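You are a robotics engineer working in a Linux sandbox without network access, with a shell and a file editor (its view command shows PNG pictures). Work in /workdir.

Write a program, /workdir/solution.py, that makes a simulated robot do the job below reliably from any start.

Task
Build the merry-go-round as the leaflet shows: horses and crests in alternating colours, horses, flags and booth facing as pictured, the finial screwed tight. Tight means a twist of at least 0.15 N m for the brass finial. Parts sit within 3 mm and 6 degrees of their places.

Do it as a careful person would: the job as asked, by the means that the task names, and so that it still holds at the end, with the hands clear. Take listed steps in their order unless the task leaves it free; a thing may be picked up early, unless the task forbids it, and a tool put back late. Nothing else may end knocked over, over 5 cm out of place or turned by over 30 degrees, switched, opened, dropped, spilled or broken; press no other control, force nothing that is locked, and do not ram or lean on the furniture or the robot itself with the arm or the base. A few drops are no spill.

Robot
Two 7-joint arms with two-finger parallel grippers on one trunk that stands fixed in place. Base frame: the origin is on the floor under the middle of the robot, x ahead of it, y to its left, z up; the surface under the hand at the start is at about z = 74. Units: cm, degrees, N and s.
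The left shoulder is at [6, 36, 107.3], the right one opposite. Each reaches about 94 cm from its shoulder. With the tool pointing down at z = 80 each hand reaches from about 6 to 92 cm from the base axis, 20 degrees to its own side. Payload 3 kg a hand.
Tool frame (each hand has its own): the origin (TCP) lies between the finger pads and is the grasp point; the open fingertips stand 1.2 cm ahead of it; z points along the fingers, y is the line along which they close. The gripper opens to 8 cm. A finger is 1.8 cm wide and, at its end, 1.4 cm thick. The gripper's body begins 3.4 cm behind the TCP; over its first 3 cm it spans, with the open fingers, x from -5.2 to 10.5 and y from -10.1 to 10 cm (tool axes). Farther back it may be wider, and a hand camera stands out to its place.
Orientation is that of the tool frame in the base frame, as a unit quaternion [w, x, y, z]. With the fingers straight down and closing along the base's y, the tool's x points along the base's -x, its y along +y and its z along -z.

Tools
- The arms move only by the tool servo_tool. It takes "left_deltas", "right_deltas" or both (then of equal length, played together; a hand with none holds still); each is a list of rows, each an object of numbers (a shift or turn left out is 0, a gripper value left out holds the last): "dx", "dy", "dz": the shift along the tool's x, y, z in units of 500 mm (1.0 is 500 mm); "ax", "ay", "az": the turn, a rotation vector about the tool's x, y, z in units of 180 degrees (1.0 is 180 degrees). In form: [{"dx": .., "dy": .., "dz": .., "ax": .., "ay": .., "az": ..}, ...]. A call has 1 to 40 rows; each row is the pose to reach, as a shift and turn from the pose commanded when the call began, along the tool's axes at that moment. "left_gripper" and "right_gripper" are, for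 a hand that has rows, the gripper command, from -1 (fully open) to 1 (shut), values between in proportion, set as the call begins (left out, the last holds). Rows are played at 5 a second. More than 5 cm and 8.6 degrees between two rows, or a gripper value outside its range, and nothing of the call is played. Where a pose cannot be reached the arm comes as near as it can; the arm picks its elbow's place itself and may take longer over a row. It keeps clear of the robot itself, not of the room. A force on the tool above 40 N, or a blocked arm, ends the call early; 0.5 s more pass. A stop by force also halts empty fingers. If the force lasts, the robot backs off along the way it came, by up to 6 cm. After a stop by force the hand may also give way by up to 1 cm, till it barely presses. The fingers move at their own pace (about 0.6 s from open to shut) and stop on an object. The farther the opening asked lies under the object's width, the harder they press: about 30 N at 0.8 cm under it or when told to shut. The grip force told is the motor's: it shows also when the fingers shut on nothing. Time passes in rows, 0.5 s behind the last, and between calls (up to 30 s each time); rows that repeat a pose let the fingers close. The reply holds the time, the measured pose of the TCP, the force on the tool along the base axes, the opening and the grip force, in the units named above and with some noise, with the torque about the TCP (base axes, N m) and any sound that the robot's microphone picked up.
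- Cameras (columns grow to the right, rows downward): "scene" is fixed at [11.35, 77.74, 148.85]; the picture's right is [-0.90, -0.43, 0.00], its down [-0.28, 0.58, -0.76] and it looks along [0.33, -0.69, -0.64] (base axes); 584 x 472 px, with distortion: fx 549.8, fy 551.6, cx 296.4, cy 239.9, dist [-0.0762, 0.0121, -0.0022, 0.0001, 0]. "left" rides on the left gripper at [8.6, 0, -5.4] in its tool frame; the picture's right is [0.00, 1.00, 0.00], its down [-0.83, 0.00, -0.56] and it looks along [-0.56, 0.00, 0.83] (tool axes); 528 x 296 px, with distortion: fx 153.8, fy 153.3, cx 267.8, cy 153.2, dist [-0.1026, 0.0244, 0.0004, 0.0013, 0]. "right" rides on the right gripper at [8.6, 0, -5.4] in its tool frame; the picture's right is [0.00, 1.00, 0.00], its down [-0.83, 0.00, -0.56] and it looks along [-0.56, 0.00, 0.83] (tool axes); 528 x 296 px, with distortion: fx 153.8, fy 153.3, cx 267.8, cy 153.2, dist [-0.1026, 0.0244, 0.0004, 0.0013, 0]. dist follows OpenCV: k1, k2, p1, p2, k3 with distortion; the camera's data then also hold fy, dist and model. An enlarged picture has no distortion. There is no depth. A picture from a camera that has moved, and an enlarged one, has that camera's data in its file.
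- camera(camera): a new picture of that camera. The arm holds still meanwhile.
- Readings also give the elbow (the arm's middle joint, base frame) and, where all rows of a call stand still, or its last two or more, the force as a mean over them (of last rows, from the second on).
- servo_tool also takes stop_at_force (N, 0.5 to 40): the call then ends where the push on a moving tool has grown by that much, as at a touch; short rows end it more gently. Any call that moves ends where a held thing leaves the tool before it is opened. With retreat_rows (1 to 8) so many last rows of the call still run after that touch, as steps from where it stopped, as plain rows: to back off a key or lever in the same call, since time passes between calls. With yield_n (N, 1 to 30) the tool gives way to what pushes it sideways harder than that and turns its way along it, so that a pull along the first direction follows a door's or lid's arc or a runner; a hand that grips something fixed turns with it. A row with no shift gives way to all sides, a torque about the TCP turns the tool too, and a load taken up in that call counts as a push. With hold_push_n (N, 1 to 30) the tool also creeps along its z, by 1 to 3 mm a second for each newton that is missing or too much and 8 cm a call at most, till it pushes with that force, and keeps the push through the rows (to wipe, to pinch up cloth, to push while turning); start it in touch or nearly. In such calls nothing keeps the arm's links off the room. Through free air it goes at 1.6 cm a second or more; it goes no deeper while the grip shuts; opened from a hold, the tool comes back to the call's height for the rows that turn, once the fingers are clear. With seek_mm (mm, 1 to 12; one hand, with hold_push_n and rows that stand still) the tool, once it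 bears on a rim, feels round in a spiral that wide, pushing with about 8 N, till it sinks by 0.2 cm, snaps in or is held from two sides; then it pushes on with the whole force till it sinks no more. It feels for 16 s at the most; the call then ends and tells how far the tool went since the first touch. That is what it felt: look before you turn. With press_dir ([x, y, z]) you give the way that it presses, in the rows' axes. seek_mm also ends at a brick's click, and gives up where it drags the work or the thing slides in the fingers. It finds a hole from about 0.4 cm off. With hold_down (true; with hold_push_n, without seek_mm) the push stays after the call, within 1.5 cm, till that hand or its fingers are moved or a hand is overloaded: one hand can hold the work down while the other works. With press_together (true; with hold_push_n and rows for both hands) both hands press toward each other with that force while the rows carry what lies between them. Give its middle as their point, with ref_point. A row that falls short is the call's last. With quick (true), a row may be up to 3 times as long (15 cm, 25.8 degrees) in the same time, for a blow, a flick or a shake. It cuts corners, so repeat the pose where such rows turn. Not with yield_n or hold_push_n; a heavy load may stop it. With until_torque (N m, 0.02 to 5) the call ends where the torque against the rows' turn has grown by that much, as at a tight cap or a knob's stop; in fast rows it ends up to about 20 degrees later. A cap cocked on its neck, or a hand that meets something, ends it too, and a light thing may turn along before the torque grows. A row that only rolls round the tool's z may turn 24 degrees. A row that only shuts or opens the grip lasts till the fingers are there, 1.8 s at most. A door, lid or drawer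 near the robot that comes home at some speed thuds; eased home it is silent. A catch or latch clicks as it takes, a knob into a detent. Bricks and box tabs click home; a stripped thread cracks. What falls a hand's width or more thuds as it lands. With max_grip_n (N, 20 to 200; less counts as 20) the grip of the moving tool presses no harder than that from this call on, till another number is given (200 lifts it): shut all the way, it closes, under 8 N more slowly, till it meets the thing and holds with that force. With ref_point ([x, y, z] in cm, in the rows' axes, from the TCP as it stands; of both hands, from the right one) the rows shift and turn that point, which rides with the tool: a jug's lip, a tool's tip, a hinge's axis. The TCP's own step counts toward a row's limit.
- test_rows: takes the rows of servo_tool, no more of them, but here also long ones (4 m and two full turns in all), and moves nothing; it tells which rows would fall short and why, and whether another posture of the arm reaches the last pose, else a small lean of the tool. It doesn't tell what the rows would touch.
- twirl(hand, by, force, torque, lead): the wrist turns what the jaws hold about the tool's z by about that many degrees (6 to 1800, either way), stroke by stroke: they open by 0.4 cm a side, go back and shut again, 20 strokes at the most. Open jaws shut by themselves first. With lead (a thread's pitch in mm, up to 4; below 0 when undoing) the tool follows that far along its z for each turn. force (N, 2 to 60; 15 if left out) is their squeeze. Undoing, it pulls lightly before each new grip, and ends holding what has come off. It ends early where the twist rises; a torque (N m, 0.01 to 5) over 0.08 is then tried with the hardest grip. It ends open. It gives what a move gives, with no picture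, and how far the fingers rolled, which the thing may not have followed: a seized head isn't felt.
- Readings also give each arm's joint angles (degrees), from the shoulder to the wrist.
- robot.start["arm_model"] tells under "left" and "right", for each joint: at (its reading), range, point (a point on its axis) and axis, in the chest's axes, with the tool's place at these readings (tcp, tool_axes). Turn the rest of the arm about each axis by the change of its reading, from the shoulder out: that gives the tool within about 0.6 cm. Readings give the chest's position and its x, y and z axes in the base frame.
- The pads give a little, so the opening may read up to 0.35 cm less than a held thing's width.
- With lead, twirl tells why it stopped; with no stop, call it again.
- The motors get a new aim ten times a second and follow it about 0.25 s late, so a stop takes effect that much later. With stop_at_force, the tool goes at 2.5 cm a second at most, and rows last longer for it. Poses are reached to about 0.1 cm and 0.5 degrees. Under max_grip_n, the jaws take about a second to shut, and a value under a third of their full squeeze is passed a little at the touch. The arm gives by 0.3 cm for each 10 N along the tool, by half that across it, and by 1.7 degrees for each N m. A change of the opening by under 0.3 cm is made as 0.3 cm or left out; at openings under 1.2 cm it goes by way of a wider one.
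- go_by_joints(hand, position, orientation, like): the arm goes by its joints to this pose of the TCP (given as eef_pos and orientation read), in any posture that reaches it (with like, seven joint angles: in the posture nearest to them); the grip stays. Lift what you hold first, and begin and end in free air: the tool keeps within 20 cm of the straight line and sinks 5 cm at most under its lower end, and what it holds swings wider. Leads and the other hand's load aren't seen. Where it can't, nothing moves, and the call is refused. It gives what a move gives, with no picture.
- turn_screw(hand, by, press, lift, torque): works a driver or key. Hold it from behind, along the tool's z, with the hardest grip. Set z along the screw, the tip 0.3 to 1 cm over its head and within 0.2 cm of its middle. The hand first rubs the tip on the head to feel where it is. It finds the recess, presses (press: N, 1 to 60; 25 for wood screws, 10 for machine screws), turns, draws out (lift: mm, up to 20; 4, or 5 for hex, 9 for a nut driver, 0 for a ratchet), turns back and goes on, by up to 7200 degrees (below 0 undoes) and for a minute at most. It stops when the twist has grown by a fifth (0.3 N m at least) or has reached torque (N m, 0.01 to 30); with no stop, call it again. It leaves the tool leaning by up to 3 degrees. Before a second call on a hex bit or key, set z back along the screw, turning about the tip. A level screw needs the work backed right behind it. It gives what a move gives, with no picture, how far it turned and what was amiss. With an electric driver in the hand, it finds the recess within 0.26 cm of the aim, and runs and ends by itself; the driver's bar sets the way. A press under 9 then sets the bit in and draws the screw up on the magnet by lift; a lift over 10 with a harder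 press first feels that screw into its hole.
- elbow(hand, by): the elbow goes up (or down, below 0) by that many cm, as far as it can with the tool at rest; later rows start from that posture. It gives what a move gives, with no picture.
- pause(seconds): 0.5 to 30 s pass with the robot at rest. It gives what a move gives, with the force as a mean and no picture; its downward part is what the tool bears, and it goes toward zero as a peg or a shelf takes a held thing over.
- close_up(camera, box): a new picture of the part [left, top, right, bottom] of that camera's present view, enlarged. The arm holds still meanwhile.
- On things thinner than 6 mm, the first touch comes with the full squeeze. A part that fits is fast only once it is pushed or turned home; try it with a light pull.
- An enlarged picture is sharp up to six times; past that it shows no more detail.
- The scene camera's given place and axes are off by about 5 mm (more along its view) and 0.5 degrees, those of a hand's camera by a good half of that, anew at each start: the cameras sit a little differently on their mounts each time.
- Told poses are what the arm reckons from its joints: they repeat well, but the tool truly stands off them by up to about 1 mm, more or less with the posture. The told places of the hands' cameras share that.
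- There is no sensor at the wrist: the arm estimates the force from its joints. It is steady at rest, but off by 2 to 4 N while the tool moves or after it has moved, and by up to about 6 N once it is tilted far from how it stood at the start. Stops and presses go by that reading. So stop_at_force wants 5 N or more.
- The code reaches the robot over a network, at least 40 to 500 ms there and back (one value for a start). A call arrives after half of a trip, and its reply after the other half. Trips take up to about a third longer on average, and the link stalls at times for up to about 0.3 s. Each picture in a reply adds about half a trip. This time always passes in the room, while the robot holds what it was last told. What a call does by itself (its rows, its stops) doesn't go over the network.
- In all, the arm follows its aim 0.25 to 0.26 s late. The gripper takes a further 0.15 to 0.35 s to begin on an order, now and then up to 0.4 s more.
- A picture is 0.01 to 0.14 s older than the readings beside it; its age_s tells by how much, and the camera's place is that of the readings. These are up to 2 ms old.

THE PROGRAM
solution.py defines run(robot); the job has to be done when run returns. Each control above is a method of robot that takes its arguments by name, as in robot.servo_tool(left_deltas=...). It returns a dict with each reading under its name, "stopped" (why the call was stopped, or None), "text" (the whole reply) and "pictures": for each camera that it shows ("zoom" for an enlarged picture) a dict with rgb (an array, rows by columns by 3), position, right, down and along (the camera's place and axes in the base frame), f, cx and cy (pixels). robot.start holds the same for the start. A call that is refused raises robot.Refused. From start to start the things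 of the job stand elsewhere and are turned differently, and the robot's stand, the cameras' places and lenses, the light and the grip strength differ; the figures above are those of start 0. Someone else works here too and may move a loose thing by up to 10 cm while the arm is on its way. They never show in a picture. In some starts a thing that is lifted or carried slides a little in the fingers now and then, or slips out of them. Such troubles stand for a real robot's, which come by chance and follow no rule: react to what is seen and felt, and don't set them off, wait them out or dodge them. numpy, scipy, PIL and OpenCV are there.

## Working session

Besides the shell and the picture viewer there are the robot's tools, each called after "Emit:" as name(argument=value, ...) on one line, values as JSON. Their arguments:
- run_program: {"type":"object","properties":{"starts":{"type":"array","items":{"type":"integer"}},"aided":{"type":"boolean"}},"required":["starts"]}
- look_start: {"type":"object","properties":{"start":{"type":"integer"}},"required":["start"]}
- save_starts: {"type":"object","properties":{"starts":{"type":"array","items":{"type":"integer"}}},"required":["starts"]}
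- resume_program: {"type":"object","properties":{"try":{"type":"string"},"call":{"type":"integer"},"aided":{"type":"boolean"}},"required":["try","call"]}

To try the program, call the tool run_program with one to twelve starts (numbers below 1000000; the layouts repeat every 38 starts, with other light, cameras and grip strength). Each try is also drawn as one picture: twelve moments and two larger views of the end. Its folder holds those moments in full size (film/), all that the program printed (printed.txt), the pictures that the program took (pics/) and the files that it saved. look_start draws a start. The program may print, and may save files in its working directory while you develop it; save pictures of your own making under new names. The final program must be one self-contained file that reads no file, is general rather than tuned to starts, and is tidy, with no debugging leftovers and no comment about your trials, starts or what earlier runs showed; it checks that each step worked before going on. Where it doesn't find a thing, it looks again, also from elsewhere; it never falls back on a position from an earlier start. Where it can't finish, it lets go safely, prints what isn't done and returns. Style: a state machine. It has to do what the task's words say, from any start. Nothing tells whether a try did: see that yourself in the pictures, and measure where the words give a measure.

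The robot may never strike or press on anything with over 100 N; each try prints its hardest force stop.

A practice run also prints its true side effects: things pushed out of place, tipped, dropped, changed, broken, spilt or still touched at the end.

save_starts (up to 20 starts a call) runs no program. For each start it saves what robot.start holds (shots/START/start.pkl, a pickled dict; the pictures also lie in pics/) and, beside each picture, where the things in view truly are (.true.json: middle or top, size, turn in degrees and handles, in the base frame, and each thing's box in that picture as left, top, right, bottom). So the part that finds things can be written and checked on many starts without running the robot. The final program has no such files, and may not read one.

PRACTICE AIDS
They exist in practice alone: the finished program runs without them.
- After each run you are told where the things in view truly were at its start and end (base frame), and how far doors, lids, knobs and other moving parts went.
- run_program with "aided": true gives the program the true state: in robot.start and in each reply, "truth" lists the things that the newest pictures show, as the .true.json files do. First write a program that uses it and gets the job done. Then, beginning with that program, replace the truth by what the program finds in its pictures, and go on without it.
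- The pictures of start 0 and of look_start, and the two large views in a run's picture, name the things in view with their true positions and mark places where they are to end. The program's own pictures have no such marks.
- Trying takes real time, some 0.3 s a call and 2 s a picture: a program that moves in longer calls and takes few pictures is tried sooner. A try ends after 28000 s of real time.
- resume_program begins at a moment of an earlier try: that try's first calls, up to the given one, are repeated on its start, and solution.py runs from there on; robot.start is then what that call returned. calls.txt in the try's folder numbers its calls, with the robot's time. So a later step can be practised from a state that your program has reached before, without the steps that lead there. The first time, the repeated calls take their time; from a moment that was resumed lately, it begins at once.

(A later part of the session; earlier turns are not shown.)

```bash
cd /workdir; cat src/40_world.py
```

```text
# ---------------------------------------------------------------- what stands where

# By how much a pose may be off, as shifts and turns in the base axes.
ROUGH = (0.6, 0.6, 0.15, 1.5, 1.5, 8)
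CLOSE = (0.2, 0.2, 0.1, 0.5, 0.5, 2)


@dataclass(eq=False)
class Thing:
    """A thing that has been seen. Its carrier, if any, is an arm or another thing."""
    kind: Kind
    local: np.ndarray
    carrier: object = None

    @property
    def pose(self):
        return self.local if self.carrier is None else self.carrier.pose @ self.local

    @pose.setter
    def pose(self, pose):
        self.local = pose if self.carrier is None else inv(self.carrier.pose) @ pose

    @property
    def middle(self):
        return carry(self.pose, self.kind.shape.middle)

    @property
    def skin(self):
        return carry(self.pose, self.kind.shape.skin)

    def pass_to(self, carrier):
        pose, self.carrier = self.pose, carrier
        self.pose = pose

    @property
    def root(self):
        return self.carrier.root if isinstance(self.carrier, Thing) else self

    def rides_on(self, carrier):
        return self is carrier or self.carrier is carrier or (
            isinstance(self.carrier, Thing) and self.carrier.rides_on(carrier))


class World:
    """The table and all that has been seen on it."""

    def __init__(self, table):
        self.table = table
        self.things = []
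        self.clutter = np.zeros((0, 3))

    def add(self, kind, pose):
        self.things.append(Thing(kind, pose))
        return self.things[-1]

    def all_of(self, *kinds):
        return [thing for thing in self.things if thing.kind in kinds]

    def level(self, points):
        """The height of the table or the mat under each point."""
        flat = np.array(points, float)[..., :2]
        heights = np.full(flat.shape[:-1], self.table)
        for mat in self.all_of(MAT):
            inside = np.abs((flat - mat.pose[:2, 3]) @ mat.pose[:2, :2]).max(-1) < MAT_SIDE / 2
            heights = np.where(inside, self.table + MAT_HEIGHT, heights)
        return heights

    def cover(self, view, middle, radius, without=()):
        """The triangles that may stand between a camera and a ball."""
        eye = view.camera[:3, 3]
        ray, triangles = middle - eye, [carry(view.tool, hand_triangles(view.gap))] if view.gap is not None else []
        for thing in self.things:
            pose = view.tool @ thing.local if isinstance(thing.carrier, Arm) else thing.pose
            offset = carry(pose, thing.kind.shape.middle) - eye
            in_line = norm(np.clip(offset @ ray / (ray @ ray), 0, 1) * ray - offset) < thing.kind.shape.radius + radius
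            if in_line and thing.kind is not MAT and thing not in without:
                triangles.append(carry(pose, thing.kind.shape.triangles))
        return np.concatenate([np.zeros((0, 3, 3)), *triangles])

    def sightings(self, shape, pose, views, without=()):
        """The views that may show a shape, each with what may hide it."""
        middle = carry(pose, shape.middle)
        return [(shape, view, self.cover(view, middle, shape.radius + 1, without)) for view in views
                if view.frames(middle, -0.7 * shape.radius * view.scale(middle))]

    def measure(self, shape, pose, views, spread, without=(), **options):
        return fit(self.sightings(shape, pose, views, without), pose, spread, **options)

    def group(self, thing):
        return [other for other in self.things if other.rides_on(thing)]

    def locate(self, thing, views, spread, poses=None, alone=False, keep=True, **options):
        """Measures a thing, alone or with all that rides on it, and keeps the pose if it is credible.

        Of several poses to begin with, the first is preferred where the views cannot tell.
        """
        group = [thing] if alone else self.group(thing)
        shape = joined(other.kind.shape.at(inv(thing.pose) @ other.pose) for other in group)
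        fits = [self.measure(shape, pose, views, spread, group, **options) for pose in poses or [thing.pose]]
        found = max(fits, key=lambda other: other.merit + 0.04 * (other is fits[0]))
        if keep and found.is_fair:
            thing.pose = found.pose if thing.carrier else self.laid_flat(thing.kind, found.pose)
        return found

    def laid_flat(self, kind, pose):
        """The exact pose of a flat part that is seen lying on the table or a mat; any other pose as it is."""
        middle, face = carry(pose, kind.shape.middle), pose[:3, 1] * np.sign(pose[2, 1])
        flat = shift(*middle) @ turn(*np.degrees(np.cross(face, (0, 0, 1)))) @ shift(*-middle) @ pose
        flat = raised(flat, float(self.level(middle)) - kind.shape.lowest(flat))
        is_flat = np.abs(carry(flat, kind.shape.ends) - carry(pose, kind.shape.ends)).max() < 0.35
        return flat if kind.holder and lies(pose) and is_flat else pose

    def recognise(self, kind, pose, views, without=()):
        """The kind of this form whose paint is seen at a pose; the given one where that is unclear."""
        def evidence(other):
            found = self.measure(other.shape, pose, views, [0.01] * 6, without, tries=0)
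            return found.paint * found.dabs + 2 * (other is kind)

        return max(family_of(kind), key=evidence)

    def fresh_pixels(self, view, paint):
        """A mask of a view without the leaflet and the patches where known parts show a paint."""
        mask = np.ones(view.size[::-1], np.uint8)
        for thing in self.things:
            shape = thing.kind.shape
            marks = thing.skin[::20] if thing.kind is LEAFLET else carry(thing.pose, shape.dabs[shape.paints == paint])
            marks = marks[view.frames(marks, -50)]
            if len(marks) and thing.kind is not MAT:
                hull = cv2.convexHull(view.project(marks).astype(np.int32))
                cv2.fillConvexPoly(mask, hull, 0)
                cv2.polylines(mask, [hull], True, 0, int(view.scale(thing.middle)) + 2)
        return mask

    def paint_peaks(self, kind, rest, views, centre, reach, lifts):
        """Poses round a centre, so high over the ground, at which a kind's paints stand out; the likeliest first."""
        shape = kind.shape
        step = max(shape.radius / 12, 0.25)
        rim, half = int(1.2 * shape.radius / step) + 6, int(reach / step)
        axis = step * np.arange(-half - rim, half + rim + 1)
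        places = (grid(axis, axis) + centre[:2]).reshape(len(axis), len(axis), 2)
        places = np.dstack([places, self.level(places)])
        paints = sorted(set(shape.paints) & {PAINT[name] for name in kind.marks})
        masks = {paint: [self.fresh_pixels(view, paint) for view in views] for paint in paints}

        @lru_cache(None)
        def layer(paint, height):
            points = places + (0, 0, height * step)
            total, weight = 0.0, 0.5 * len(views)
            for view, mask in zip(views, masks[paint]):
                pixels = view.project(points).astype(np.float32)
                seen = cv2.remap(mask, pixels, None, cv2.INTER_NEAREST) * view.scale(centre)
                total += seen * view.feature(view.level(centre, 0.7 * step), pixels, 2 + paint)
                weight += seen
            return total / weight

        def share(paint, points):
            cells = np.rint(points / step).astype(int) + (rim, rim, 0)
            return np.mean([layer(paint, z)[x:x + 2 * half + 1, y:y + 2 * half + 1] for x, y, z in cells], axis=0)

        def score(pose):
            marks = [carry(turn(z=yaw) @ pose, shape.dabs) for yaw in range(0, 360, 15)]
            inside = np.max([np.mean([np.log(share(paint, points[shape.paints == paint]) + 0.1) for paint in paints], 0)
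                             for points in marks], axis=0)
            around = np.c_[ring(1.2 * shape.radius + 1, 12), np.full(12, carry(pose, shape.middle)[2])]
            return (np.exp(inside) - 0.1) * (1 - min((share(paint, around) for paint in paints), key=np.mean))

        scores = np.array([score(raised(rest, lift)) for lift in lifts])
        peaks = (scores >= maximum_filter(scores, (3, 9, 9))) & (scores > 0.08)
        middles = np.array([places[rim:-rim, rim:-rim] + (0, 0, lift) for lift in lifts])
        return [shift(*place) @ rest for place in middles[peaks][np.argsort(-scores[peaks])]]

    def settle(self, kind, pose, views, askew):
        """The best fit of a thing that rests near a pose, turned any way round its middle, and perhaps askew."""
        shape, middle = kind.shape, shift(*carry(pose, kind.shape.middle))
        sightings = self.sightings(shape, pose, views)
        if not sightings:
            return Fit()
        slack = max(shape.radius / 10, 0.35)
        spread = np.array([slack, slack, 0.2, 2.0, 2.0, 8]) / np.repeat([1, max(shape.radius / 8, 1)], 3)
        spread += askew * np.array([0.1, 0.1, 0.3, 8, 8, 0])
        steps = RANDOM.normal(size=(1500 if askew else 300, 6)) * spread * (1, 1, askew, askew, askew, 1)
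        trials = []
        for yaw in np.arange(0, 360 if lies(pose) else kind.period, 2.5 * spread[5]):
            problem = posing(sightings, middle @ turn(z=yaw) @ inv(middle) @ pose, spread)
            values, score = problem.best_step(np.zeros(6), steps, slack / 2 * (1 + askew))
            trials.append((score, problem.poses_for(values)[0]))
        trials.sort(key=lambda trial: -trial[0])
        spread *= 0.5, 0.5, 1, 1, 1, 0.5
        found = best(fit(sightings, pose, spread, tries=1 + 2 * askew) for _, pose in trials[:3])
        if found.edges < 0.35:
            return found
        middle = shift(*carry(found.pose, shape.middle))
        poses = [middle @ turn(z=180) @ inv(middle) @ found.pose, *kind.mistakable(found.pose)]
        return best([found, *(fit(sightings, pose, spread, tries=1) for pose in poses)])

    def is_taken(self, kind, pose):
        """Whether a known part is where a thing would be."""
        middle = carry(pose, kind.shape.middle)
        return any(norm(thing.middle - middle) < 1.2 or np.linalg.norm(thing.skin - middle, axis=1).min() < 0.3
                   for thing in self.things if thing.kind.grips)

    def gather(self, kinds, count, views, centre, reach, askew=False):
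        """Adds so many things of one form from round a centre, as far as they are seen.

        A thing that has fallen may be askew: it may lie on others or lean on them.
        """
        added, doubtful = [], []
        lifts = np.arange(0.4, 16, 1.2) if askew else [0.0]

        def add(kind, found):
            if len(added) < count and not self.is_taken(kind, found.pose):
                added.append(self.add(self.recognise(kind, found.pose, views), self.laid_flat(kind, found.pose)))

        for rest, kind in product(kinds[0].rests(), kinds):
            tried, misses, peaks = [], 0, None
            while len(added) < count and misses < 5:
                peaks = peaks or iter(self.paint_peaks(kind, rest, views, centre, reach, lifts))
                pose = next((pose for pose in peaks if not self.is_taken(kind, pose)
                             and not any(near(pose, other, 0.7, 1) for other in tried)), None)
                if pose is None:
                    break
                tried.append(pose)
                found = self.settle(kind, pose, views, askew)
                if found.is_sure and not self.is_taken(kind, found.pose):
                    add(kind, found)
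                    peaks = None
                else:
                    misses += 0.5 if found.is_fair else 1
                    doubtful += [(kind, found)] * bool(found.is_fair)
        for kind, found in sorted(doubtful, key=lambda guess: -guess[1].merit):
            add(kind, found)
        for thing in added:
            is_on_mat = abs(thing.pose[2, 3] - self.table - MAT_HEIGHT) < 0.4
            if thing.kind.holder and is_on_mat and tilt_of(thing.pose) < 10 and not self.holder_of(thing):
                self.add(thing.kind.holder, standing(*thing.pose[:3, 3], yaw_of(thing.pose)))
        self.clutter = self.clutter[self.is_unexplained(self.clutter)]
        return added

    def lacks(self, kind):
        """How many things of a kind's form have not been found."""
        count = sum(count for kit in KIT.values() for kinds, count in kit if kind in kinds)
        return max(count - len(self.all_of(*family_of(kind))), 0)

    def take_stock(self, kind, views, centre):
        """Renews the poses and paints of the loose parts of a kind's form round a centre; forgets those not seen."""
        for thing in self.all_of(*family_of(kind)):
            if thing.carrier is None and norm((thing.middle - centre)[:2]) < 15:
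                if self.locate(thing, views, ROUGH, thing.kind.mistakable(thing.pose)).edges > 0.58:
                    thing.kind = self.recognise(thing.kind, thing.pose, views, [thing])
                else:
                    self.things.remove(thing)

    def find_again(self, thing, views):
        """Looks for a thing that has been pushed aside with all that rides on it."""
        starts = (shift(x, y) @ thing.pose for x, y in sorted(grid((0, -7, 7), (0, -7, 7)), key=norm))
        fits = (self.locate(thing, views, (3, 3, 0.1, 0.3, 0.3, 10), [pose], keep=False, tries=3) for pose in starts)
        found = next((found for found in fits if found.edges > 0.55), None)
        if found:
            thing.pose = found.pose
        return found is not None

    def holder_of(self, thing):
        return next((holder for holder in self.all_of(thing.kind.holder)
                     if norm(holder.pose[:3, 3] - thing.pose[:3, 3]) < 1), None)

    def is_unexplained(self, places):
        """Which places are well away from all known things."""
        known = np.concatenate([np.zeros((1, 2)), *(thing.skin[:, :2] for thing in self.things)])
        return cKDTree(known).query(places[:, :2])[0] > 2

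    def find_clutter(self, views, centre, reach):
        """Takes for an obstacle what stands beside the mats and is brightly coloured in every view."""
        axis, heights = np.arange(-reach, reach + 0.1, 1.5), np.arange(1, 17, 1.5)
        places = grid(axis, axis) + centre[:2]
        places = places[self.is_unexplained(places)]
        points = np.array([np.c_[places, np.full(len(places), self.table + z)] for z in heights])
        framed = np.array([view.frames(points) for view in views])
        plain = np.array([sum(view.feature(1, view.project(points), 2 + PAINT[name]) for name in ("wood", "grey"))
                          for view in views])
        solid = (framed.sum(0) >= 3) & ((framed * plain).max(0) < 0.6)
        self.clutter = np.concatenate([self.clutter, points[np.logical_and.accumulate(solid)]])


def find_cast(views, plinth):
    """By how much a camera's hues are off, from the plinth's paints."""
    offsets, usual = [], np.array([samples[0] for samples in PAINTS.values()])
    for view in views:
        sight = Sight(PLINTH.shape, plinth.pose, view, np.zeros((0, 3, 3)))
        columns, rows = np.rint(view.project(sight.dabs)).astype(int).T
        offsets.extend(hues(view.rgb[rows, columns]) - usual[sight.paints])
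    return np.median(offsets, axis=0)


def find_mount(world, plinth, views, pad_view):
    """Fits where a camera sits on its hand, together with the plinth's pose. Changes the views."""
    if len(world.sightings(PLINTH.shape, plinth.pose, views)) < max(len(views), 2):
        return MOUNT, Fit()
    pads = [(pad_shape(pad_view.gap), pad_view, np.zeros((0, 3, 3)))]
    seen = fit(pads, pad_view.tool, (0.3, 0.3, 0.3, 0.1, 0.1, 0.1), tries=4).pose
    mount = inv(seen) @ pad_view.camera
    for view in (*views, pad_view):
        view.mount = mount
    sightings = world.sightings(PLINTH.shape, plinth.pose, views, [plinth])
    start = fit(sightings, plinth.pose, (0.5, 0.5, 0.4, 0.1, 0.1, 1.5)).pose

    def poses_for(values):
        poses = [start @ twist(values[:6])] * len(views) + [pad_view.tool]
        return [view.camera @ inv(twist(values[6:])) @ inv(view.camera) @ pose
                for view, pose in zip((*views, pad_view), poses)]

    spread = (0.3, 0.3, 0.3, 0.05, 0.05, 1, 0.15, 0.15, 0.15, 0.4, 0.4, 0.4)
    found = Problem(sightings + pads, poses_for, spread).adjust(np.zeros(12), (6, 4, 2.5, 2))
    found.pose = start @ twist(found.values[:6])
    return mount @ twist(found.values[6:]), found
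```

```bash
cd /workdir; cat src/50_plan.py
```

```text
# ---------------------------------------------------------------- planning

class Room:
    """Tells how far a hand, its wrist and its load keep from the things round them."""

    FAR = 3.0

    def __init__(self, world, without=()):
        things = [thing for thing in world.things if thing.kind is not MAT and thing not in without]
        clouds = [(thing.skin, 0.6 if thing.kind is LEAFLET else 0.0) for thing in things] + [(world.clutter, 0.7)]
        self.points = np.concatenate([cloud for cloud, _ in clouds])
        self.padding = np.concatenate([np.full(len(cloud), padding) for cloud, padding in clouds])
        self.tree, self.level = cKDTree(self.points), world.level

    def of_balls(self, middles, radius):
        distance, index = self.tree.query(middles, distance_upper_bound=radius + self.FAR)
        gaps = distance - np.r_[self.padding, 0][index]
        return min(gaps.min(), (middles[:, 2] - self.level(middles)).min()) - radius

    def of_hand(self, tool, gap, grazes=False):
        local = carry(inv(tool), self.points)
        close = (np.abs(local - (3, 0, -11)) < np.add((9, 10.5, 13), self.FAR)).all(1)
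        local, padding, least = local[close], self.padding[close], self.FAR
        for pose, half, radius in finger_boxes(gap) + PALM + BRACKETS:
            core = np.subtract(half, radius)
            outside = np.abs((local - pose[:3, 3]) @ pose[:3, :3]) - core
            gaps = np.linalg.norm(np.maximum(outside, 0), axis=1) + np.minimum(outside.max(1), 0) - padding
            corners = carry(tool @ pose, CORNERS * core)
            above = (corners[:, 2] - self.level(corners)).min() + 0.4 * grazes
            least = min(least, gaps.min(initial=np.inf) - radius, above - radius)
        return least

    def of_wrist(self, chain, joints):
        points = chain.forward(joints)[1]
        return self.of_balls(points[4] + np.outer((0, 0.2, 0.4), points[3] - points[4]), 6.5)

    def of_both(self, tool, gap, load):
        spare = self.of_hand(tool, gap)
        return spare if load is None else min(spare, self.of_balls(carry(tool @ load.local, load.kind.shape.skin), 0))


CORNERS = grid((-1, 1), (-1, 1), (-1, 1))


def drawn_back(tool, by):
    return tool @ shift(z=-by)


@dataclass
class Path:
    """Poses of the tool with the arm's joints at each."""
    poses: list
    postures: list
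    strain: float = 0.0

    def on_to(self, chain, *stops):
        """This path continued through stops, turning whichever way round suits the wrist; or None."""
        path = self
        for stop in stops:
            if near(path.poses[-1], stop, 0.01, 0.05):
                continue
            options = []
            for long_way in (False, True):
                leg = between(path.poses[-1], stop, 3.5, 7.5, long_way)
                postures = chain.trace(leg, path.postures[-1])
                if postures:
                    strain = chain.strain(postures[-1]) + 0.2 * long_way
                    options.append(Path(path.poses + leg, path.postures + postures, max(path.strain, strain)))
                    if strain < 0.2:
                        break
            if not options:
                return None
            path = min(options, key=lambda option: option.strain)
        return path


def find_route(world, arm, goal, gap):
    """The lowest way to a pose that keeps clear of everything."""
    room = Room(world, [arm.load])
    ends = [(tool, room.of_both(tool, gap, arm.load)) for tool in (arm.aim, goal)]

    def is_clear(tool, joints):
        wanted = min(1.5, *(spare - 0.2 + 0.05 * apart(tool, end)[0] for end, spare in ends))
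        return room.of_both(tool, gap, arm.load) >= wanted and room.of_wrist(arm.chain, joints) > 0

    ways = product((0, 2, 4, 7, 11, 16, 22), (0, 6), (0, 4, -10)) if arm.chain.reaches(goal) else ()
    for lift, back, ahead in sorted(ways, key=lambda way: np.abs(way).sum()):
        first, last = drawn_back(arm.aim, back), drawn_back(goal, back)
        height = max(first[2, 3], last[2, 3]) + lift
        high = [shift(ahead, 0, height - tool[2, 3]) @ tool for tool in (first, last)]
        path = Path([arm.aim], [arm.joints]).on_to(arm.chain, first, *high, last, goal)
        if path and all(map(is_clear, path.poses[1:], path.postures[1:])) and arm.can_follow(path.poses):
            return path.poses[1:] + [goal]
    return None


def viewpoint(point, distance, yaw, lean=0.0):
    """The tool's pose for its camera to look at a point from a distance."""
    camera = pointing_down(0, 0, 0, yaw, lean) @ MOUNT
    return shift(*(point - camera[:3, 3] - distance * camera[:3, 2])) @ camera @ inv(MOUNT)


def ball(middle, radius):
    return middle + radius * np.r_[np.eye(3), -np.eye(3)]


@dataclass(eq=False)
class Seat:
    """A place for a kind of part: on the part in another seat, or else in the base frame."""
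    kind: Kind
    local: np.ndarray
    base: "Seat" = None
    thing: Thing = None
    entry: float = None
    attempts: int = 0
    is_new: bool = True      # not yet inspected
    is_off: bool = False     # found to be wrong, and past mending

    def __post_init__(self):
        self.entry = self.kind.entry if self.entry is None else self.entry

    @property
    def pose(self):
        return self.local if self.base is None else self.base.thing.pose @ self.local

    @property
    def either_way(self):
        return [self.pose, self.pose @ turn(z=180)]

    def holds(self, pose, distance=0.25, angle=4.5):
        return any(near(other, self.pose, distance, angle) for other in self.kind.alike(pose))

    def take(self, thing):
        thing.pose = min(thing.kind.alike(thing.pose), key=lambda pose: apart(pose, self.pose)[1])
        thing.pass_to(self.base.thing)
        self.thing = thing


def open_seat(kind, place, local):
    """A seat on a bare top, for a thing at a pose in the frame of that place."""
    pose = place @ local
    return Seat(kind, raised(pose, place[2, 3] - kind.shape.lowest(pose)), entry=0.0)


def leaflet_seats(plinth):
    """The seats in the order of the leaflet's steps."""
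    platform, column = Seat(PLATFORM, shift(z=2.2), plinth), Seat(COLUMN, shift(z=4.4), plinth)
    deck, canopy = Seat(DECK, shift(z=6.4), column), Seat(CANOPY, shift(z=6.9), column)
    return [platform, *(Seat(HORSES[k % 2], local, platform) for k, local in enumerate(HORSE_SEATS)),
            column, deck, *(Seat(CRESTS[k % 2], local, deck) for k, local in enumerate(CREST_SEATS)),
            canopy, Seat(FINIAL, shift(z=3.5), canopy),
            Seat(BOOTH, BOOTH_SEAT, plinth), *(Seat(FLAG, local, plinth) for local in FLAG_SEATS)]


HOVER = 6.0
# Joint angles of the right arm at rest: with its elbow up, then swung outwards and inwards.
POSTURES = np.array([(-7, -15, -11, 143, -3, 52, -16), (59, -48, -71, 139, -49, 70, 18), (66, -64, -72, 137, -59, 82, 25),
                     (-94, -44, 69, 139, 45, 67, -52), (-101, -58, 72, 138, 56, 78, -60)], float)


def rest_pose(arm):
    return pointing_down(48, 50 * SIDE[arm.name], 102)


def rest_postures(arm):
    mirror = np.array([-SIDE[arm.name], 1] * 4)[:7]
    return [arm.chain.follow(rest_pose(arm), posture * mirror) for posture in POSTURES]


def is_wound_up(arm):
    return np.abs(arm.joints[[0, 2]]).max() > 80


@dataclass
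class Move:
    """One way to bring a thing to a seat. Of the poses in which it looks alike, it is taken in one."""
    thing: Thing
    start: np.ndarray
    grip: Grip
    seat: Seat
    cost: float
    arm: Arm = None
    posture: np.ndarray = None       # to be taken first, at rest
    views: list = None               # of the thing where it is picked up
    held: np.ndarray = None          # the thing's pose in the hand
    misses: int = 0
    strokes: int = 0
    slides: int = 0

    @property
    def pick(self):
        return self.start @ self.grip.pose

    @property
    def place(self):
        return self.seat.pose @ self.grip.pose

    @property
    def wide(self):
        return min(self.grip.width + 2.0, 8.0)

    @property
    def ajar(self):
        return max(self.grip.width + 0.9, 2.2)


def is_workable(tool):
    """Whether the tool points downwards and closes about level."""
    return tool[2, 2] < -0.4 and abs(tool[2, 1]) < 0.45


def awkwardness(tool):
    """Grows from zero as the tool turns its camera from the robot's side, or closes on a slope."""
    return abs(wrap(yaw_of(tool) - 180)) / 400 + 4 * abs(tool[2, 1])


class Planner:
    """Chooses the thing, the grip, the arm and its posture for a seat."""

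    def __init__(self, world, arms, failed):
        self.world, self.arms, self.failed = world, arms, failed
        self.room_without = lru_cache(None)(lambda *things: Room(world, things))
        self.postures = lru_cache(None)(rest_postures)
        self.spares = {}

    def spare(self, room, tool, gap, grazes, lift=0.0):
        """The least room that the hand has at a pose, on its way back from there, and above it."""
        key = room, gap, (tool + 1e-6).round(2).tobytes()
        if key not in self.spares:
            poses = [drawn_back(tool, by) for by in (0, 1, 2, 4, HOVER)]
            poses += [raised(tool, by) for by in np.arange(lift, 0.5, -1.5)]
            self.spares[key] = Room.FAR
            for pose in poses:
                if self.spares[key] > 0:
                    self.spares[key] = min(self.spares[key], room.of_hand(pose, gap, grazes))
        return self.spares[key]

    def options(self, things, seats, loose=False):
        """The moves that leave room for the hand, cheapest first, each with the cost of its tightness."""
        moves = []
        for thing in things:
            picks = [(start, grip, start @ grip.pose) for start in thing.kind.alike(thing.pose)
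                     for grip in thing.kind.grips if (loose or not grip.loose) and is_workable(start @ grip.pose)]
            for (start, grip, pick), (seat, cost) in product(picks, seats):
                place = seat.pose @ grip.pose
                if is_workable(place) and any(arm.chain.reaches(pick, place) for arm in self.arms):
                    looks_outwards = seat.base and seat.local[:2, 3] @ (seat.local @ grip.pose)[:2, 0] < -1
                    cost += grip.cost + awkwardness(pick) + awkwardness(place) + 0.6 * bool(looks_outwards)
                    cost += 0.01 * (pick[0, 3] + norm(pick[:3, 3] - place[:3, 3]))
                    moves.append(Move(thing, start, grip, seat, cost))
        for move in sorted(moves, key=lambda move: move.cost):
            spare = self.spare(self.room_without(), move.pick, move.wide, move.grip.grazes)
            if spare > 0.15:
                room = self.room_without(move.thing)
                spare = min(spare, self.spare(room, move.place, move.ajar, move.grip.grazes, move.seat.entry + 2.5))
            if spare > 0.15:
                yield move, 1.5 * max(0.8 - spare, 0) + 8 * max(0.4 - spare, 0)

    def strain(self, move, chain, path):
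        """How hard a move is on an arm that begins with a path; infinite if it cannot make it."""
        strain = 0.0
        for tool, room in ((move.pick, self.room_without()), (move.place, self.room_without(move.thing))):
            path = path.on_to(chain, raised(tool, 10), drawn_back(tool, HOVER), tool)
            if path is None or room.of_wrist(chain, path.postures[-1]) < 0.5:
                return np.inf
            strain += chain.strain(path.postures[-1])
            path = path.on_to(chain, raised(tool, 10))
            if path is None:
                return np.inf
        return strain + path.strain

    def beginnings(self, move):
        """The arms and postures that may begin a move, as (cost, arm, posture)."""
        for arm in self.arms:
            has_failed = any(other is arm and near(pick, move.pick, 1, 12) for other, pick in self.failed)
            if arm.chain.reaches(move.pick, move.place) and not has_failed:
                across = 0.04 * max(-SIDE[arm.name] * (move.pick[1, 3] + move.place[1, 3]), 0)
                yield across + 0.5 * is_wound_up(arm), arm, None
                for number, posture in enumerate(self.postures(arm)):
                    yield across + 0.4 + 0.1 * number, arm, posture

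    def choose(self, things, seats, loose=False):
        chosen, least = None, np.inf
        for move, tightness in islice(self.options(things, seats, loose), 60):
            if move.cost > least - 0.15:
                break
            for cost, arm, posture in sorted(self.beginnings(move), key=lambda beginning: beginning[0]):
                cost += move.cost + tightness
                if cost < least - 0.15:
                    path = Path([arm.aim], [arm.joints]) if posture is None else Path([rest_pose(arm)], [posture])
                    cost += self.strain(move, arm.chain, path)
                    if cost < least:
                        chosen, least = replace(move, arm=arm, posture=posture, cost=cost), cost
        return chosen

    def onward(self, kind, pose, goal):
        """The cost of going on from a pose to a seat."""
        options = self.options([Thing(kind, pose)], [(goal, 0.0)])
        return next((move.cost + tightness for move, tightness in options), np.inf)

    def empty_holders(self, thing, goal):
        world, kind = self.world, thing.kind
        taken = [world.holder_of(other) for other in world.all_of(*family_of(kind))]
        seats = [Seat(kind, local, Seat(holder.kind, holder.pose, thing=holder))
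                 for holder in world.all_of(kind.holder) if holder not in taken for local in holder.kind.alike(np.eye(4))]
        return [(seat, self.onward(kind, seat.pose, goal)) for seat in seats]

    def free_places(self, thing):
        """Open places on the mats, each in a dozen turns."""
        room, steps = self.room_without(thing), np.arange(-9, 9.1, 3)
        places = np.concatenate([carry(mat.pose, grid(steps, steps, [MAT_HEIGHT])) for mat in self.world.all_of(MAT)])
        free = np.minimum(room.tree.query(places + (0, 0, 3))[0], 12)
        awkward = 0.1 * np.linalg.norm(places - thing.middle, axis=1) + 0.5 * np.maximum(52 - places[:, 0], 0)
        return [standing(*place, yaw) for place in places[np.argsort(awkward - free)[:2]] for yaw in range(0, 360, 30)]

    def resting_places(self, thing, goal):
        """Where a thing may be stood up to be gripped anew, each with the cost of going on from there."""
        if thing.kind.holder:
            seats = self.empty_holders(thing, goal)
        else:
            tilts, seats = [(0, 0), *(ring(10, 4) if lies(thing.pose) else ())], []
            for upright in self.free_places(thing):
                cost = self.onward(thing.kind, upright, goal)
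                seats += [(open_seat(thing.kind, upright, turn(*tilt, 0)), cost + 0.05 * norm(tilt)) for tilt in tilts]
        return [(seat, cost) for seat, cost in seats if cost < np.inf]

    def lying_places(self, thing):
        """Where a thing may be laid down again, best with its top towards the robot's middle."""
        seats = [open_seat(thing.kind, place, shift(*-thing.middle) @ thing.pose) for place in self.free_places(thing)]
        return [(seat, 2 * seat.pose[:2, 2] @ unit(seat.pose[:2, 3])) for seat in seats
                if not near(seat.pose, thing.pose, 5, 45)]

    def stretch(self, plinth_pose):
        """How far the arms must stretch to the back of a carousel that stands at a pose."""
        return max(arm.chain.stretch(pointing_down(*plinth_pose[:3, 3] + (7, 0, 20))) for arm in self.arms)

    def is_handy(self, plinth):
        return abs(wrap(yaw_of(plinth.pose) + 90)) < 15 and self.stretch(plinth.pose) < ARM_LENGTH - 3

    def handy_places(self, plinth):
        """Where the plinth may stand between the mats, in easy reach and with its front to the robot."""
        room, seats = self.room_without(plinth), []
        foremost = max((mat.middle[0] - MAT_SIDE / 4 for mat in self.world.all_of(MAT)), default=plinth.middle[0])
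        for offset in grid(np.arange(-10, 3, 2), np.arange(-6, 7, 2), (0,)):
            pose = standing(*(plinth.middle + offset), -90) @ shift(*-PLINTH.shape.middle)
            skin = carry(pose, PLINTH.shape.skin)
            spare = room.tree.query(skin)[0].min()
            on_table = plinth.middle[0] + offset[0] >= min(foremost, plinth.middle[0])
            if spare > 0.7 and on_table and np.all(self.world.level(skin) == self.world.table):
                cost = 0.1 * norm(offset) + 0.15 * max(6 - spare, 0) + 0.5 * max(self.stretch(pose) - ARM_LENGTH + 5, 0)
                seats.append((Seat(PLINTH, pose), cost))
        return seats

    def move_to(self, seat, things):
        """A move straight to the seat, or else one that stands a thing up better, or else turns it as it lies."""
        move = self.choose(things, [(seat, 0.0)])
        for thing in things:
            move = move or self.choose([thing], self.resting_places(thing, seat), loose=True)
        for thing in things:
            if lies(thing.pose):
                move = move or self.choose([thing], self.lying_places(thing), loose=True)
        return move
```

```bash
cd /workdir; cat src/60_job.py
```

```text
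# ---------------------------------------------------------------- the job

class State(Enum):
    FIND_PLINTH = auto()
    CALIBRATE = auto()
    SURVEY = auto()
    SEARCH = auto()
    PLAN = auto()
    APPROACH = auto()
    GRASP = auto()
    LIFT = auto()
    CARRY = auto()
    ALIGN = auto()
    INSERT = auto()
    SCREW = auto()
    REGRIP = auto()
    PUT_BACK = auto()
    RECOVER = auto()
    RELEASE = auto()
    CHECK = auto()
    INSPECT = auto()
    FINISH = auto()
    DONE = auto()


# By how much a held part may be off, in the tool's axes: as it was gripped, and after it has slid.
GRIPPED = (0.08, 0.03, 0.08, 0.5, 1.0, 1.0)
SLID = (0.4, 0.05, 0.4, 1.0, 8.0, 2.0)
# The play of a part in its seat, and how it may stand there when it has just been let go.
SEATED = (0.05, 0.05, 0.05, 0.5, 0.5, 2.0)
LET_GO = (0.15, 0.15, 0.15, 4.0, 2.5, 3.0)
# Where a camera looks at the table from, as (distance, yaw, lean), the best stands first.
STANDS = [(38, -50, 10), (40, 0, 14), (38, 50, 10), (30, 0, -12), (34, 100, 0), (34, -100, 0),
          (32, 40, -15), (32, -40, -15), (34, -150, -5)]
MOST_ATTEMPTS = 15
PITCH, STROKE, MOST_STROKES = 0.1, 240, 18


class Job:
    def __init__(self, robot):
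        self.robot, readings = robot, dict(robot.start)
        self.arms = {name: Arm(robot, name, readings) for name in SIDE}
        self.world = World(74.0)
        self.plinth = Seat(PLINTH, np.eye(4), entry=0.0)
        self.seats = leaflet_seats(self.plinth)
        self.move = None         # the move under way
        self.failed = []         # arms and grips that came to nothing
        self.missing = []        # the kinds to search for, each with the place to begin
        self.least_edges = 0.56  # the share of its edges by which a loose part is believed to be there
        self.is_tight = False

    def run(self):
        state = State.FIND_PLINTH
        while state is not State.DONE:
            try:
                state = getattr(self, state.name.lower())()
            except Dropped:
                state = State.RECOVER
            except self.robot.Refused as refusal:
                print("refused:", refusal)
                state = State.DONE if state is State.FINISH else State.FINISH
        self.report()

    def report(self):
        undone = [seat.kind.name for seat in self.seats if seat.thing is None or seat.is_off]
        print("Not done: " + ", ".join(undone) if undone else "The merry-go-round is built and its finial is tight.")

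    # ---- getting about

    def travel(self, arm, goal, gap=None):
        """Takes a hand to a pose by a clear route, with the other arm out of the way."""
        for other in self.arms.values():
            if other is not arm:
                self.park(other)
        return self.fly(arm, goal, gap)

    def fly(self, arm, goal, gap=None):
        route = find_route(self.world, arm, goal, max(arm.gap, gap or 0))
        return route is not None and not arm.play(route, gap)

    def park(self, arm, posture=None):
        """Takes an arm to its rest, and there into a given posture or out of a wound-up one."""
        pose = rest_pose(arm)
        if (near(arm.aim, pose, 1, 5) or self.fly(arm, pose)) and (posture is not None or is_wound_up(arm)):
            posture = rest_postures(arm)[0] if posture is None else posture
            with suppress(self.robot.Refused):
                arm.act("go_by_joints", position=pose[:3, 3].tolist(), orientation=[0, 0, 1, 0], like=posture.tolist())

    def visit(self, arm, stands, count, gap=None):
        """Takes a hand to the first so many of these poses that are free and in reach, one by one."""
        room = Room(self.world, [arm.load])
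        return islice((stand for stand in stands
                       if room.of_both(stand, 8.0, arm.load) > 1.5 and self.travel(arm, stand, gap)), count)

    def look_round(self, arm, centre, reach, count, swing=0.0):
        """Enlarged and wide pictures, by turns, of the table round a centre."""
        stands = [viewpoint(centre, distance, yaw * SIDE[arm.name] + swing, lean) for distance, yaw, lean in STANDS]
        square = centre + grid((-reach, reach), (-reach, reach), (0,))
        return [view for _ in self.visit(arm, stands, count, 8.0)
                for view in (arm.look_closely(square, 1.0), arm.look())]

    def look_down_on(self, arm, thing, count=1):
        """More pictures of a thing, from above and from other sides."""
        stands = [viewpoint(thing.middle, distance, yaw_of(arm.aim) - 180 + side)
                  for distance, side in product((18, 24, 30), (35, -35, 80, -80))]
        return [arm.look_closely(thing.skin, 1.6) for _ in self.visit(arm, stands, count)]

    def arm_for(self, point):
        return self.arms["left" if point[1] > self.plinth.thing.middle[1] else "right"]

    # ---- finding things

    def find_plinth(self):
        self.plinth.attempts += 1
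        pictures, ahead, found = self.robot.start["pictures"], np.array([60, 0, self.world.table]), []
        if not self.world.things:
            views = [scene_view(pictures["scene"])] + [arm.view_of(pictures[name]) for name, arm in self.arms.items()]
            found = self.world.gather([PLINTH], 1, views, ahead, 35)
        self.world.things = found
        for arm in self.arms.values():
            found = found or self.world.gather([PLINTH], 1, self.look_round(arm, ahead + (0, 0, 8), 24, 3), ahead, 35)
        if not found or self.plinth.attempts > 3:
            return State.FINISH
        self.plinth.thing = found[0]
        self.world.add(LEAFLET, standing(*(found[0].middle[:2] + (17, 0)), self.world.table, -90))
        return State.CALIBRATE

    def calibrate(self):
        """Finds, by the plinth and the finger pads, how each camera sits and how it tints colours."""
        world, plinth = self.world, self.plinth.thing
        for name, arm in self.arms.items():
            stands = [viewpoint(plinth.middle, 24, yaw * SIDE[name]) for yaw in (55, -10, -85, 20, -45, 100, -130)]
            views = [arm.look_closely(plinth.skin, 1.1) for _ in self.visit(arm, stands, 3, 5.0)]
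            pads = arm.look_closely(carry(arm.pose, pad_shape(arm.gap).ends))
            mount, found = find_mount(world, plinth, views, pads)
            if not found.is_sure:
                return State.FIND_PLINTH
            plinth.pose = standing(*found.pose[:3, 3], yaw_of(found.pose))
            arm.mount, arm.cast, world.table = mount, find_cast(views, plinth), found.pose[2, 3]
        return State.SURVEY

    def survey(self):
        """Finds the leaflet, and on both sides of the plinth the mat with the parts."""
        world, middle = self.world, self.plinth.thing.middle
        centres = {name: np.array([middle[0] - 1, middle[1] + 30 * side, world.table]) for name, side in SIDE.items()}
        views = {name: self.look_round(self.arms[name], centres[name], 16, 4) for name in ("right", "left")}
        leaflet = world.all_of(LEAFLET)[0]
        world.locate(leaflet, views["left"][1::2] + views["right"][1::2],
                     (3, 5, 0.2, 0.3, 0.3, 7), [shift(2) @ leaflet.pose], tries=6)
        for name, centre in centres.items():
            for kinds, count in KIT[name]:
                if len(world.gather(kinds, count, views[name], centre, 12 if MAT in kinds else 25)) < count:
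                    self.missing.append((kinds[0], centre))
            world.find_clutter(views[name], centre, 36)
        return State.PLAN

    def search(self):
        """Looks for the parts of one form: where one was last, and from there on all over the table."""
        world, plinth, (kind, last) = self.world, self.plinth.thing, self.missing.pop(0)
        centres = sorted((plinth.middle + (-2, y, 0) for y in (0, 29, -29, 54, -54)), key=lambda other: norm(other - last))
        for x, y, _ in [last, *centres]:
            centre = np.array([x, y, world.table])
            arm = self.arm_for(centre)
            views = self.look_round(arm, centre, 14, 4, RANDOM.uniform(-20, 20))
            if abs(y - plinth.middle[1]) > 45:
                world.find_clutter(views, centre, 18)
            if world.find_again(plinth, views) if kind is PLINTH else self.find_rest(arm, kind, views, centre):
                return State.PLAN
        self.least_edges -= 0.05
        return State.PLAN

    def find_rest(self, arm, kind, views, centre):
        """Counts in what is seen of a form and bears a closer look; tells whether all are there."""
        world = self.world
        world.take_stock(kind, views, centre)
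        for askew in (False, True):
            for thing in world.gather(family_of(kind), world.lacks(kind), views, centre, 20, askew):
                if not self.is_seen(thing, self.look_down_on(arm, thing, 2)):
                    world.things.remove(thing)
        return not world.lacks(kind)

    def is_seen(self, thing, views):
        """Measures a loose part and tells whether it is there."""
        found = self.world.locate(thing, views, ROUGH, thing.kind.mistakable(thing.pose))
        thing.kind = self.world.recognise(thing.kind, thing.pose, views, [thing])
        return found.is_fair and found.edges > self.least_edges

    def lose(self, thing):
        self.missing.append((thing.kind, thing.middle))
        return State.SEARCH

    # ---- choosing the next move

    def free(self, kind):
        return [thing for thing in self.world.all_of(kind) if thing.carrier is None]

    def next_seat(self):
        """The first empty seat, after counting in each part that has been seen to sit in its own."""
        for seat in self.seats:
            for thing in self.free(seat.kind):
                if seat.thing is None and seat.holds(thing.pose) and (seat.kind is not FINIAL or self.is_tight):
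                    seat.take(thing)
            if seat.thing is None:
                return seat
        return None

    def plan(self):
        if self.missing:
            return State.SEARCH
        seat, plinth = self.next_seat(), self.plinth.thing
        if (seat is None or seat.kind is COLUMN) and any(other.thing and other.is_new for other in self.seats):
            return State.INSPECT
        if seat is None or seat.attempts >= MOST_ATTEMPTS:
            return State.FINISH
        seat.attempts += 1
        planner, self.move = Planner(self.world, self.arms.values(), self.failed), None
        if seat is self.seats[0] and seat.attempts < 3 and not planner.is_handy(plinth):
            self.move = planner.choose([plinth], planner.handy_places(plinth))
        things = self.free(seat.kind)
        strays = [thing for thing in things if norm((thing.middle - plinth.middle)[:2]) < 12]
        self.move = self.move or planner.move_to(seat, strays) or planner.move_to(seat, things)
        if self.move:
            return State.APPROACH
        seat.attempts += 2
        self.failed, self.missing = [], [(seat.kind, things[0].middle if things else plinth.middle)]
        return State.SEARCH

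    # ---- picking a part up

    def approach(self):
        """Hovers over the part and makes sure of what and where it is."""
        move, arm, thing = self.move, self.move.arm, self.move.thing
        thing.pose = move.start
        if move.posture is not None:
            self.park(arm, move.posture)
        if not self.travel(arm, drawn_back(move.pick, HOVER), move.wide):
            self.failed.append((arm, move.pick))
            return State.PLAN
        move.views = [arm.look_closely(thing.skin, 1.3)]
        if is_low(move.views[0]):
            move.views += self.look_down_on(arm, thing)
        if not self.is_seen(thing, move.views):
            return self.lose(thing)
        if thing.kind is not move.seat.kind or not near(move.start, thing.pose, 0.5, 6):
            return State.PLAN
        move.start = thing.pose
        return State.GRASP if len(move.views) == 1 or self.travel(arm, drawn_back(move.pick, HOVER)) else State.PLAN

    def grasp(self):
        move, world = self.move, self.world
        arm, thing, pick = move.arm, move.thing, move.pick
        arm.move(drawn_back(pick, 3), pick, step=0.5, stop_at_force=8)
        if move.grip.grazes and arm.move(raised(pick, -0.45), step=0.1, stop_at_force=6):
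            arm.move(raised(arm.pose, 0.1))
        views = [arm.look_closely(thing.skin)]
        if near(arm.pose, pick, 0.25 + 0.25 * move.grip.grazes, 2) and world.locate(thing, views, CLOSE).is_fair:
            if is_low(views[0]):
                world.locate(thing, views + move.views, CLOSE)
            holder = world.holder_of(thing)
            if holder and tilt_of(thing.pose) < 3:
                holder.pose = standing(*thing.pose[:3, 3], yaw_of(thing.pose))
            if self.take_hold():
                is_on_stud = thing.kind is FINIAL and move.seat.base and apart(thing.pose, move.seat.pose)[0] < 0.7
                return State.SCREW if is_on_stud else State.LIFT
            arm.set_gap(move.wide)
        arm.move(drawn_back(pick, HOVER), step=1.0)
        self.failed.append((arm, pick))
        return State.PLAN

    def take_hold(self):
        """Shuts the fingers, which draw the part into their middle; tells whether they hold it."""
        move, arm, thing = self.move, self.move.arm, self.move.thing
        if arm.set_gap(0.0) or not self.is_held():
            return False
        offset = untwist(inv(move.grip.pose) @ inv(thing.pose) @ arm.pose) * (1, 0, 1, 0, 1, 0)
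        move.held = inv(move.grip.pose @ twist(offset))
        arm.take(thing, move.held)
        return True

    def is_held(self):
        """Whether the fingers press on something as wide as the place of the grip."""
        arm, width = self.move.arm, self.move.grip.width
        return max(width - 0.37, EMPTY_GAP) < arm.gap < width + 0.2 and arm.read("grip_force") > 8

    def find_in_hand(self, views):
        """Measures the held part anew; tells whether it is seen there."""
        move, thing = self.move, self.move.thing
        thing.local, options = move.held, {"frame": views[-1].tool @ shift(z=0.4), "poses": [move.arm.pose @ move.held]}
        found = self.world.locate(thing, views, GRIPPED, **options)
        if found.edges < 0.72:
            slid = self.world.locate(thing, views, SLID, keep=False, **options)
            if slid.is_fair and slid.edges > found.edges + 0.07:
                found, thing.pose = slid, slid.pose
        if not near(move.held, thing.local, 0.2, 3):
            move.held = thing.local
        return found.is_fair and self.is_held()

    def lift(self):
        arm, thing = self.move.arm, self.move.thing
        arm.move(raised(arm.aim, 1.2), step=0.3)
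        arm.move(raised(arm.aim, 1.8), step=0.8)
        return State.CARRY if self.find_in_hand([arm.look_closely(thing.skin)]) else State.PUT_BACK

    # ---- bringing it to its seat

    def over_seat(self, height):
        """The tool's pose that holds the part so high above its seat."""
        return raised(self.move.seat.pose, height) @ inv(self.move.thing.local)

    def height(self):
        return self.move.thing.pose[2, 3] - self.move.seat.pose[2, 3]

    def find_base(self, views):
        """Measures the carousel or the holder as a whole, and then the part that bears the seat."""
        base = self.move.seat.base.thing
        root = base.root
        level = standing(*root.pose[:2, 3], self.world.level(root.middle), yaw_of(root.pose))
        fits = [self.world.locate(root, views, CLOSE, [level], frame=level)]
        if len(self.world.group(root)) > 1:
            fits.append(self.world.locate(base, views, SEATED, alone=base is root))
        if root.kind is PLINTH and not best(fits).is_fair and not self.missing:
            self.lose(root)
        return best(fits).is_fair

    def carry(self):
        """A wide part hides its seat from the camera, so that is looked at from both sides first."""
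        arm, thing, seat = self.move.arm, self.move.thing, self.move.seat
        if seat.base and thing.kind in DISCS:
            above = self.over_seat(seat.entry + 6)
            sides = sorted((-16, 16), key=lambda side: apart(above @ shift(y=side), arm.aim))
            stands = [above @ shift(x, side, z) for x, z in ((-3, 0), (3, -5)) for side in sides]
            views = [arm.look_closely(ball(seat.pose[:3, 3], 6), 1.0) for _ in self.visit(arm, stands, 2)]
            if not self.find_base(views):
                return State.PUT_BACK
        arrived = self.is_held() and self.travel(arm, self.over_seat(seat.entry + 2.5))
        return State.ALIGN if arrived else State.PUT_BACK

    def align(self):
        arm, thing, seat = self.move.arm, self.move.thing, self.move.seat
        if thing.kind is FINIAL and seat.base:
            back = self.wind_back()
            self.move.held = thing.local = thing.local @ turn(z=-back)
        for height in (seat.entry + 0.6, seat.entry + 0.3):
            views = [arm.look_closely(np.r_[thing.skin, ball(seat.pose[:3, 3], 4)], 1.0)]
            if not self.find_in_hand(views) or seat.base and thing.kind not in DISCS and not self.find_base(views):
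                return State.PUT_BACK
            arm.move(self.over_seat(height), step=0.5, angle=3, stop_at_force=8)
        return State.INSERT

    def push_down(self):
        """Lowers the part, going on from wherever a bevel has nudged it, until it is home or stuck."""
        arm, last = self.move.arm, np.inf
        while 0.12 < self.height() < last - 0.08:
            last = self.height()
            arm.move(raised(arm.aim, -last - 0.1), step=0.15, stop_at_force=8)

    def insert(self):
        move, arm, seat = self.move, self.move.arm, self.move.seat
        self.push_down()
        if move.thing.kind is FINIAL and seat.base:
            return State.SCREW
        if self.height() > 0.25 and seat.base:
            arm.play([arm.aim] * 3, hold_push_n=9, seek_mm=3, press_dir=(-arm.aim[2, :3]).tolist())
            self.push_down()
        if self.height() < 0.35:
            return State.RELEASE
        move.misses += 1
        arm.move(self.over_seat(seat.entry + 2.5), step=0.5)
        return State.CARRY if move.misses < 3 else State.PUT_BACK

    def put_back(self):
        """Gives up a move: the part goes back to where it was taken."""
        move, arm, thing = self.move, self.move.arm, self.move.thing
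        self.failed.append((arm, move.pick))
        move.seat = Seat(thing.kind, move.start)
        self.travel(arm, self.over_seat(move.seat.entry + 2.5))
        self.find_in_hand([arm.look_closely(thing.skin, 1.3)])
        arm.move(self.over_seat(move.seat.entry + 0.3), step=0.5, angle=3, stop_at_force=8)
        self.push_down()
        return State.RELEASE

    def recover(self):
        """A part has slipped out of the fingers, and is looked for under them."""
        thing = self.move.thing
        self.move.arm.let_go(self.move.ajar)
        thing.pose = standing(*thing.pose[:2, 3], self.world.table, yaw_of(thing.pose))
        return self.lose(thing)

    def release(self):
        arm = self.move.arm
        arm.let_go(self.move.ajar)
        arm.move(drawn_back(arm.aim, 2), drawn_back(arm.aim, HOVER), step=1.0)
        return State.CHECK

    def check(self):
        """Measures how the part has come to rest; where that is in doubt, also from above."""
        arm, thing, seat = self.move.arm, self.move.thing, self.move.seat
        views = [arm.look_closely(np.r_[thing.skin, ball(seat.pose[:3, 3], 4)], 1.1)]
        for again in (False, True):
            if again:
                views += self.look_down_on(arm, thing)
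            if seat.base:
                self.find_base(views)
                found = self.world.locate(thing, views, LET_GO, seat.either_way, frame=seat.pose, tries=4)
            else:
                upright = standing(*seat.pose[:3, 3], yaw_of(seat.pose))
                found = self.world.locate(thing, views, ROUGH, [seat.pose if lies(seat.pose) else upright])
            if found.is_fair and seat.holds(thing.pose):
                break
        return State.PLAN if found.is_fair else self.lose(thing)

    # ---- the finial

    def wind_back(self):
        """Rolls the wrist back far enough for a stroke; tells by how much."""
        arm = self.move.arm
        back = float(np.clip(arm.joints[6] - arm.chain.range[6, 1] + 30 + STROKE, 1, 300))
        for _ in range(2):
            arm.play([arm.aim @ turn(z=-back / 2 * min(row / 8, 1)) for row in range(1, 10)])
        return back

    def wind(self, by, **options):
        """Turns the finial about its axis, following the thread."""
        arm, axis = self.move.arm, shift(*self.move.thing.pose[:3, 3])
        angles = np.r_[np.linspace(0, by, int(abs(by) / 8) + 2)[1:], by]
        return arm.play([axis @ standing(0, 0, -PITCH * angle / 360, -angle) @ inv(axis) @ arm.aim
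                         for angle in angles], **options)

    def fingers_slide(self):
        """Whether the finial's ribs stay behind as the shut fingers turn on a little."""
        arm, thing = self.move.arm, self.move.thing
        before = arm.look_closely(thing.skin)
        self.wind(4)
        return rib_shift(before, arm.look_closely(thing.skin), thing.local) > 2.2

    def screw(self):
        """One stroke. The shut fingers slide on the finial only at well over the twist that is asked for."""
        move = self.move
        move.strokes += 1
        resists = self.wind(STROKE, until_torque=0.45)
        if self.height() < 0.2:
            if resists:
                self.wind(8)     # a stop backs off a little
            resists = self.fingers_slide()
        move.slides = move.slides + 1 if resists else 0
        if not self.is_held():
            return State.PUT_BACK
        if move.slides >= 2 and self.height() < 0.2:
            self.is_tight = True
            self.wind(-2.5)      # the column goes back to the middle of its play
            return State.RELEASE
        if move.slides < 4 and move.strokes < MOST_STROKES:
            return State.REGRIP
        move.arm.act("twirl", by=-1800, lead=-10 * PITCH)
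        move.strokes = move.slides = 0
        move.misses += 1
        return State.LIFT if move.arm.gap < move.grip.width + 0.2 and move.misses < 3 else State.RELEASE

    def regrip(self):
        move, arm, thing = self.move, self.move.arm, self.move.thing
        arm.let_go(move.ajar)
        self.wind_back()
        views = [arm.look_closely(np.r_[thing.skin, ball(move.seat.pose[:3, 3], 4)], 1.0)]
        self.find_base(views)
        if self.world.locate(thing, views, CLOSE).is_fair:
            thing.pose = standing(*thing.pose[:3, 3], yaw_of(arm.aim @ inv(move.grip.pose)))
            arm.move(thing.pose @ move.grip.pose, step=0.2)
            if self.take_hold():
                return State.SCREW
        return State.RELEASE

    # ---- the end

    def inspect(self):
        """Looks the carousel over from several sides; a part that is off and can be taken out is put in anew."""
        world, plinth = self.world, self.plinth.thing
        skin = np.concatenate([thing.skin for thing in world.group(plinth)])
        middle = (skin.min(0) + skin.max(0)) / 2
        arm = self.move.arm
        stands = [viewpoint(middle, distance, yaw, lean) for distance, lean in ((26, 25), (30, 10))
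                  for yaw in (-70 * SIDE[arm.name], 0, 70 * SIDE[arm.name])]
        views = [arm.look_closely(skin, 1.05) for _ in self.visit(arm, stands, 3)]
        world.locate(plinth, views, CLOSE)
        for base in dict.fromkeys(seat.base.thing for seat in self.seats if seat.thing and seat.is_new):
            world.locate(base, views, SEATED, alone=base is plinth)
        for seat in self.seats:
            if seat.thing is None or not seat.is_new:
                continue
            thing, seat.is_new = seat.thing, False
            found = world.locate(thing, views, LET_GO, seat.either_way, frame=seat.pose, alone=True, keep=False)
            seat.is_off = found.support > 60 and not (found.is_fair and seat.holds(found.pose, 0.3, 6))
            if seat.is_off and thing.kind is not FINIAL and world.group(thing) == [thing]:
                thing.pass_to(None)
                thing.pose = found.pose
                seat.thing, seat.is_off, seat.is_new = None, False, True
                return self.lose(thing)
        return State.PLAN

    def finish(self):
        """Sets down whatever is still held, and takes both hands clear."""
        for arm in self.arms.values():
            if arm.load:
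                arm.move(raised(arm.aim, self.world.table - arm.load.skin[:, 2].min()), step=0.5, stop_at_force=8)
                self.release()
        for arm in self.arms.values():
            self.park(arm)
        return State.DONE


def run(robot):
    Job(robot).run()
```

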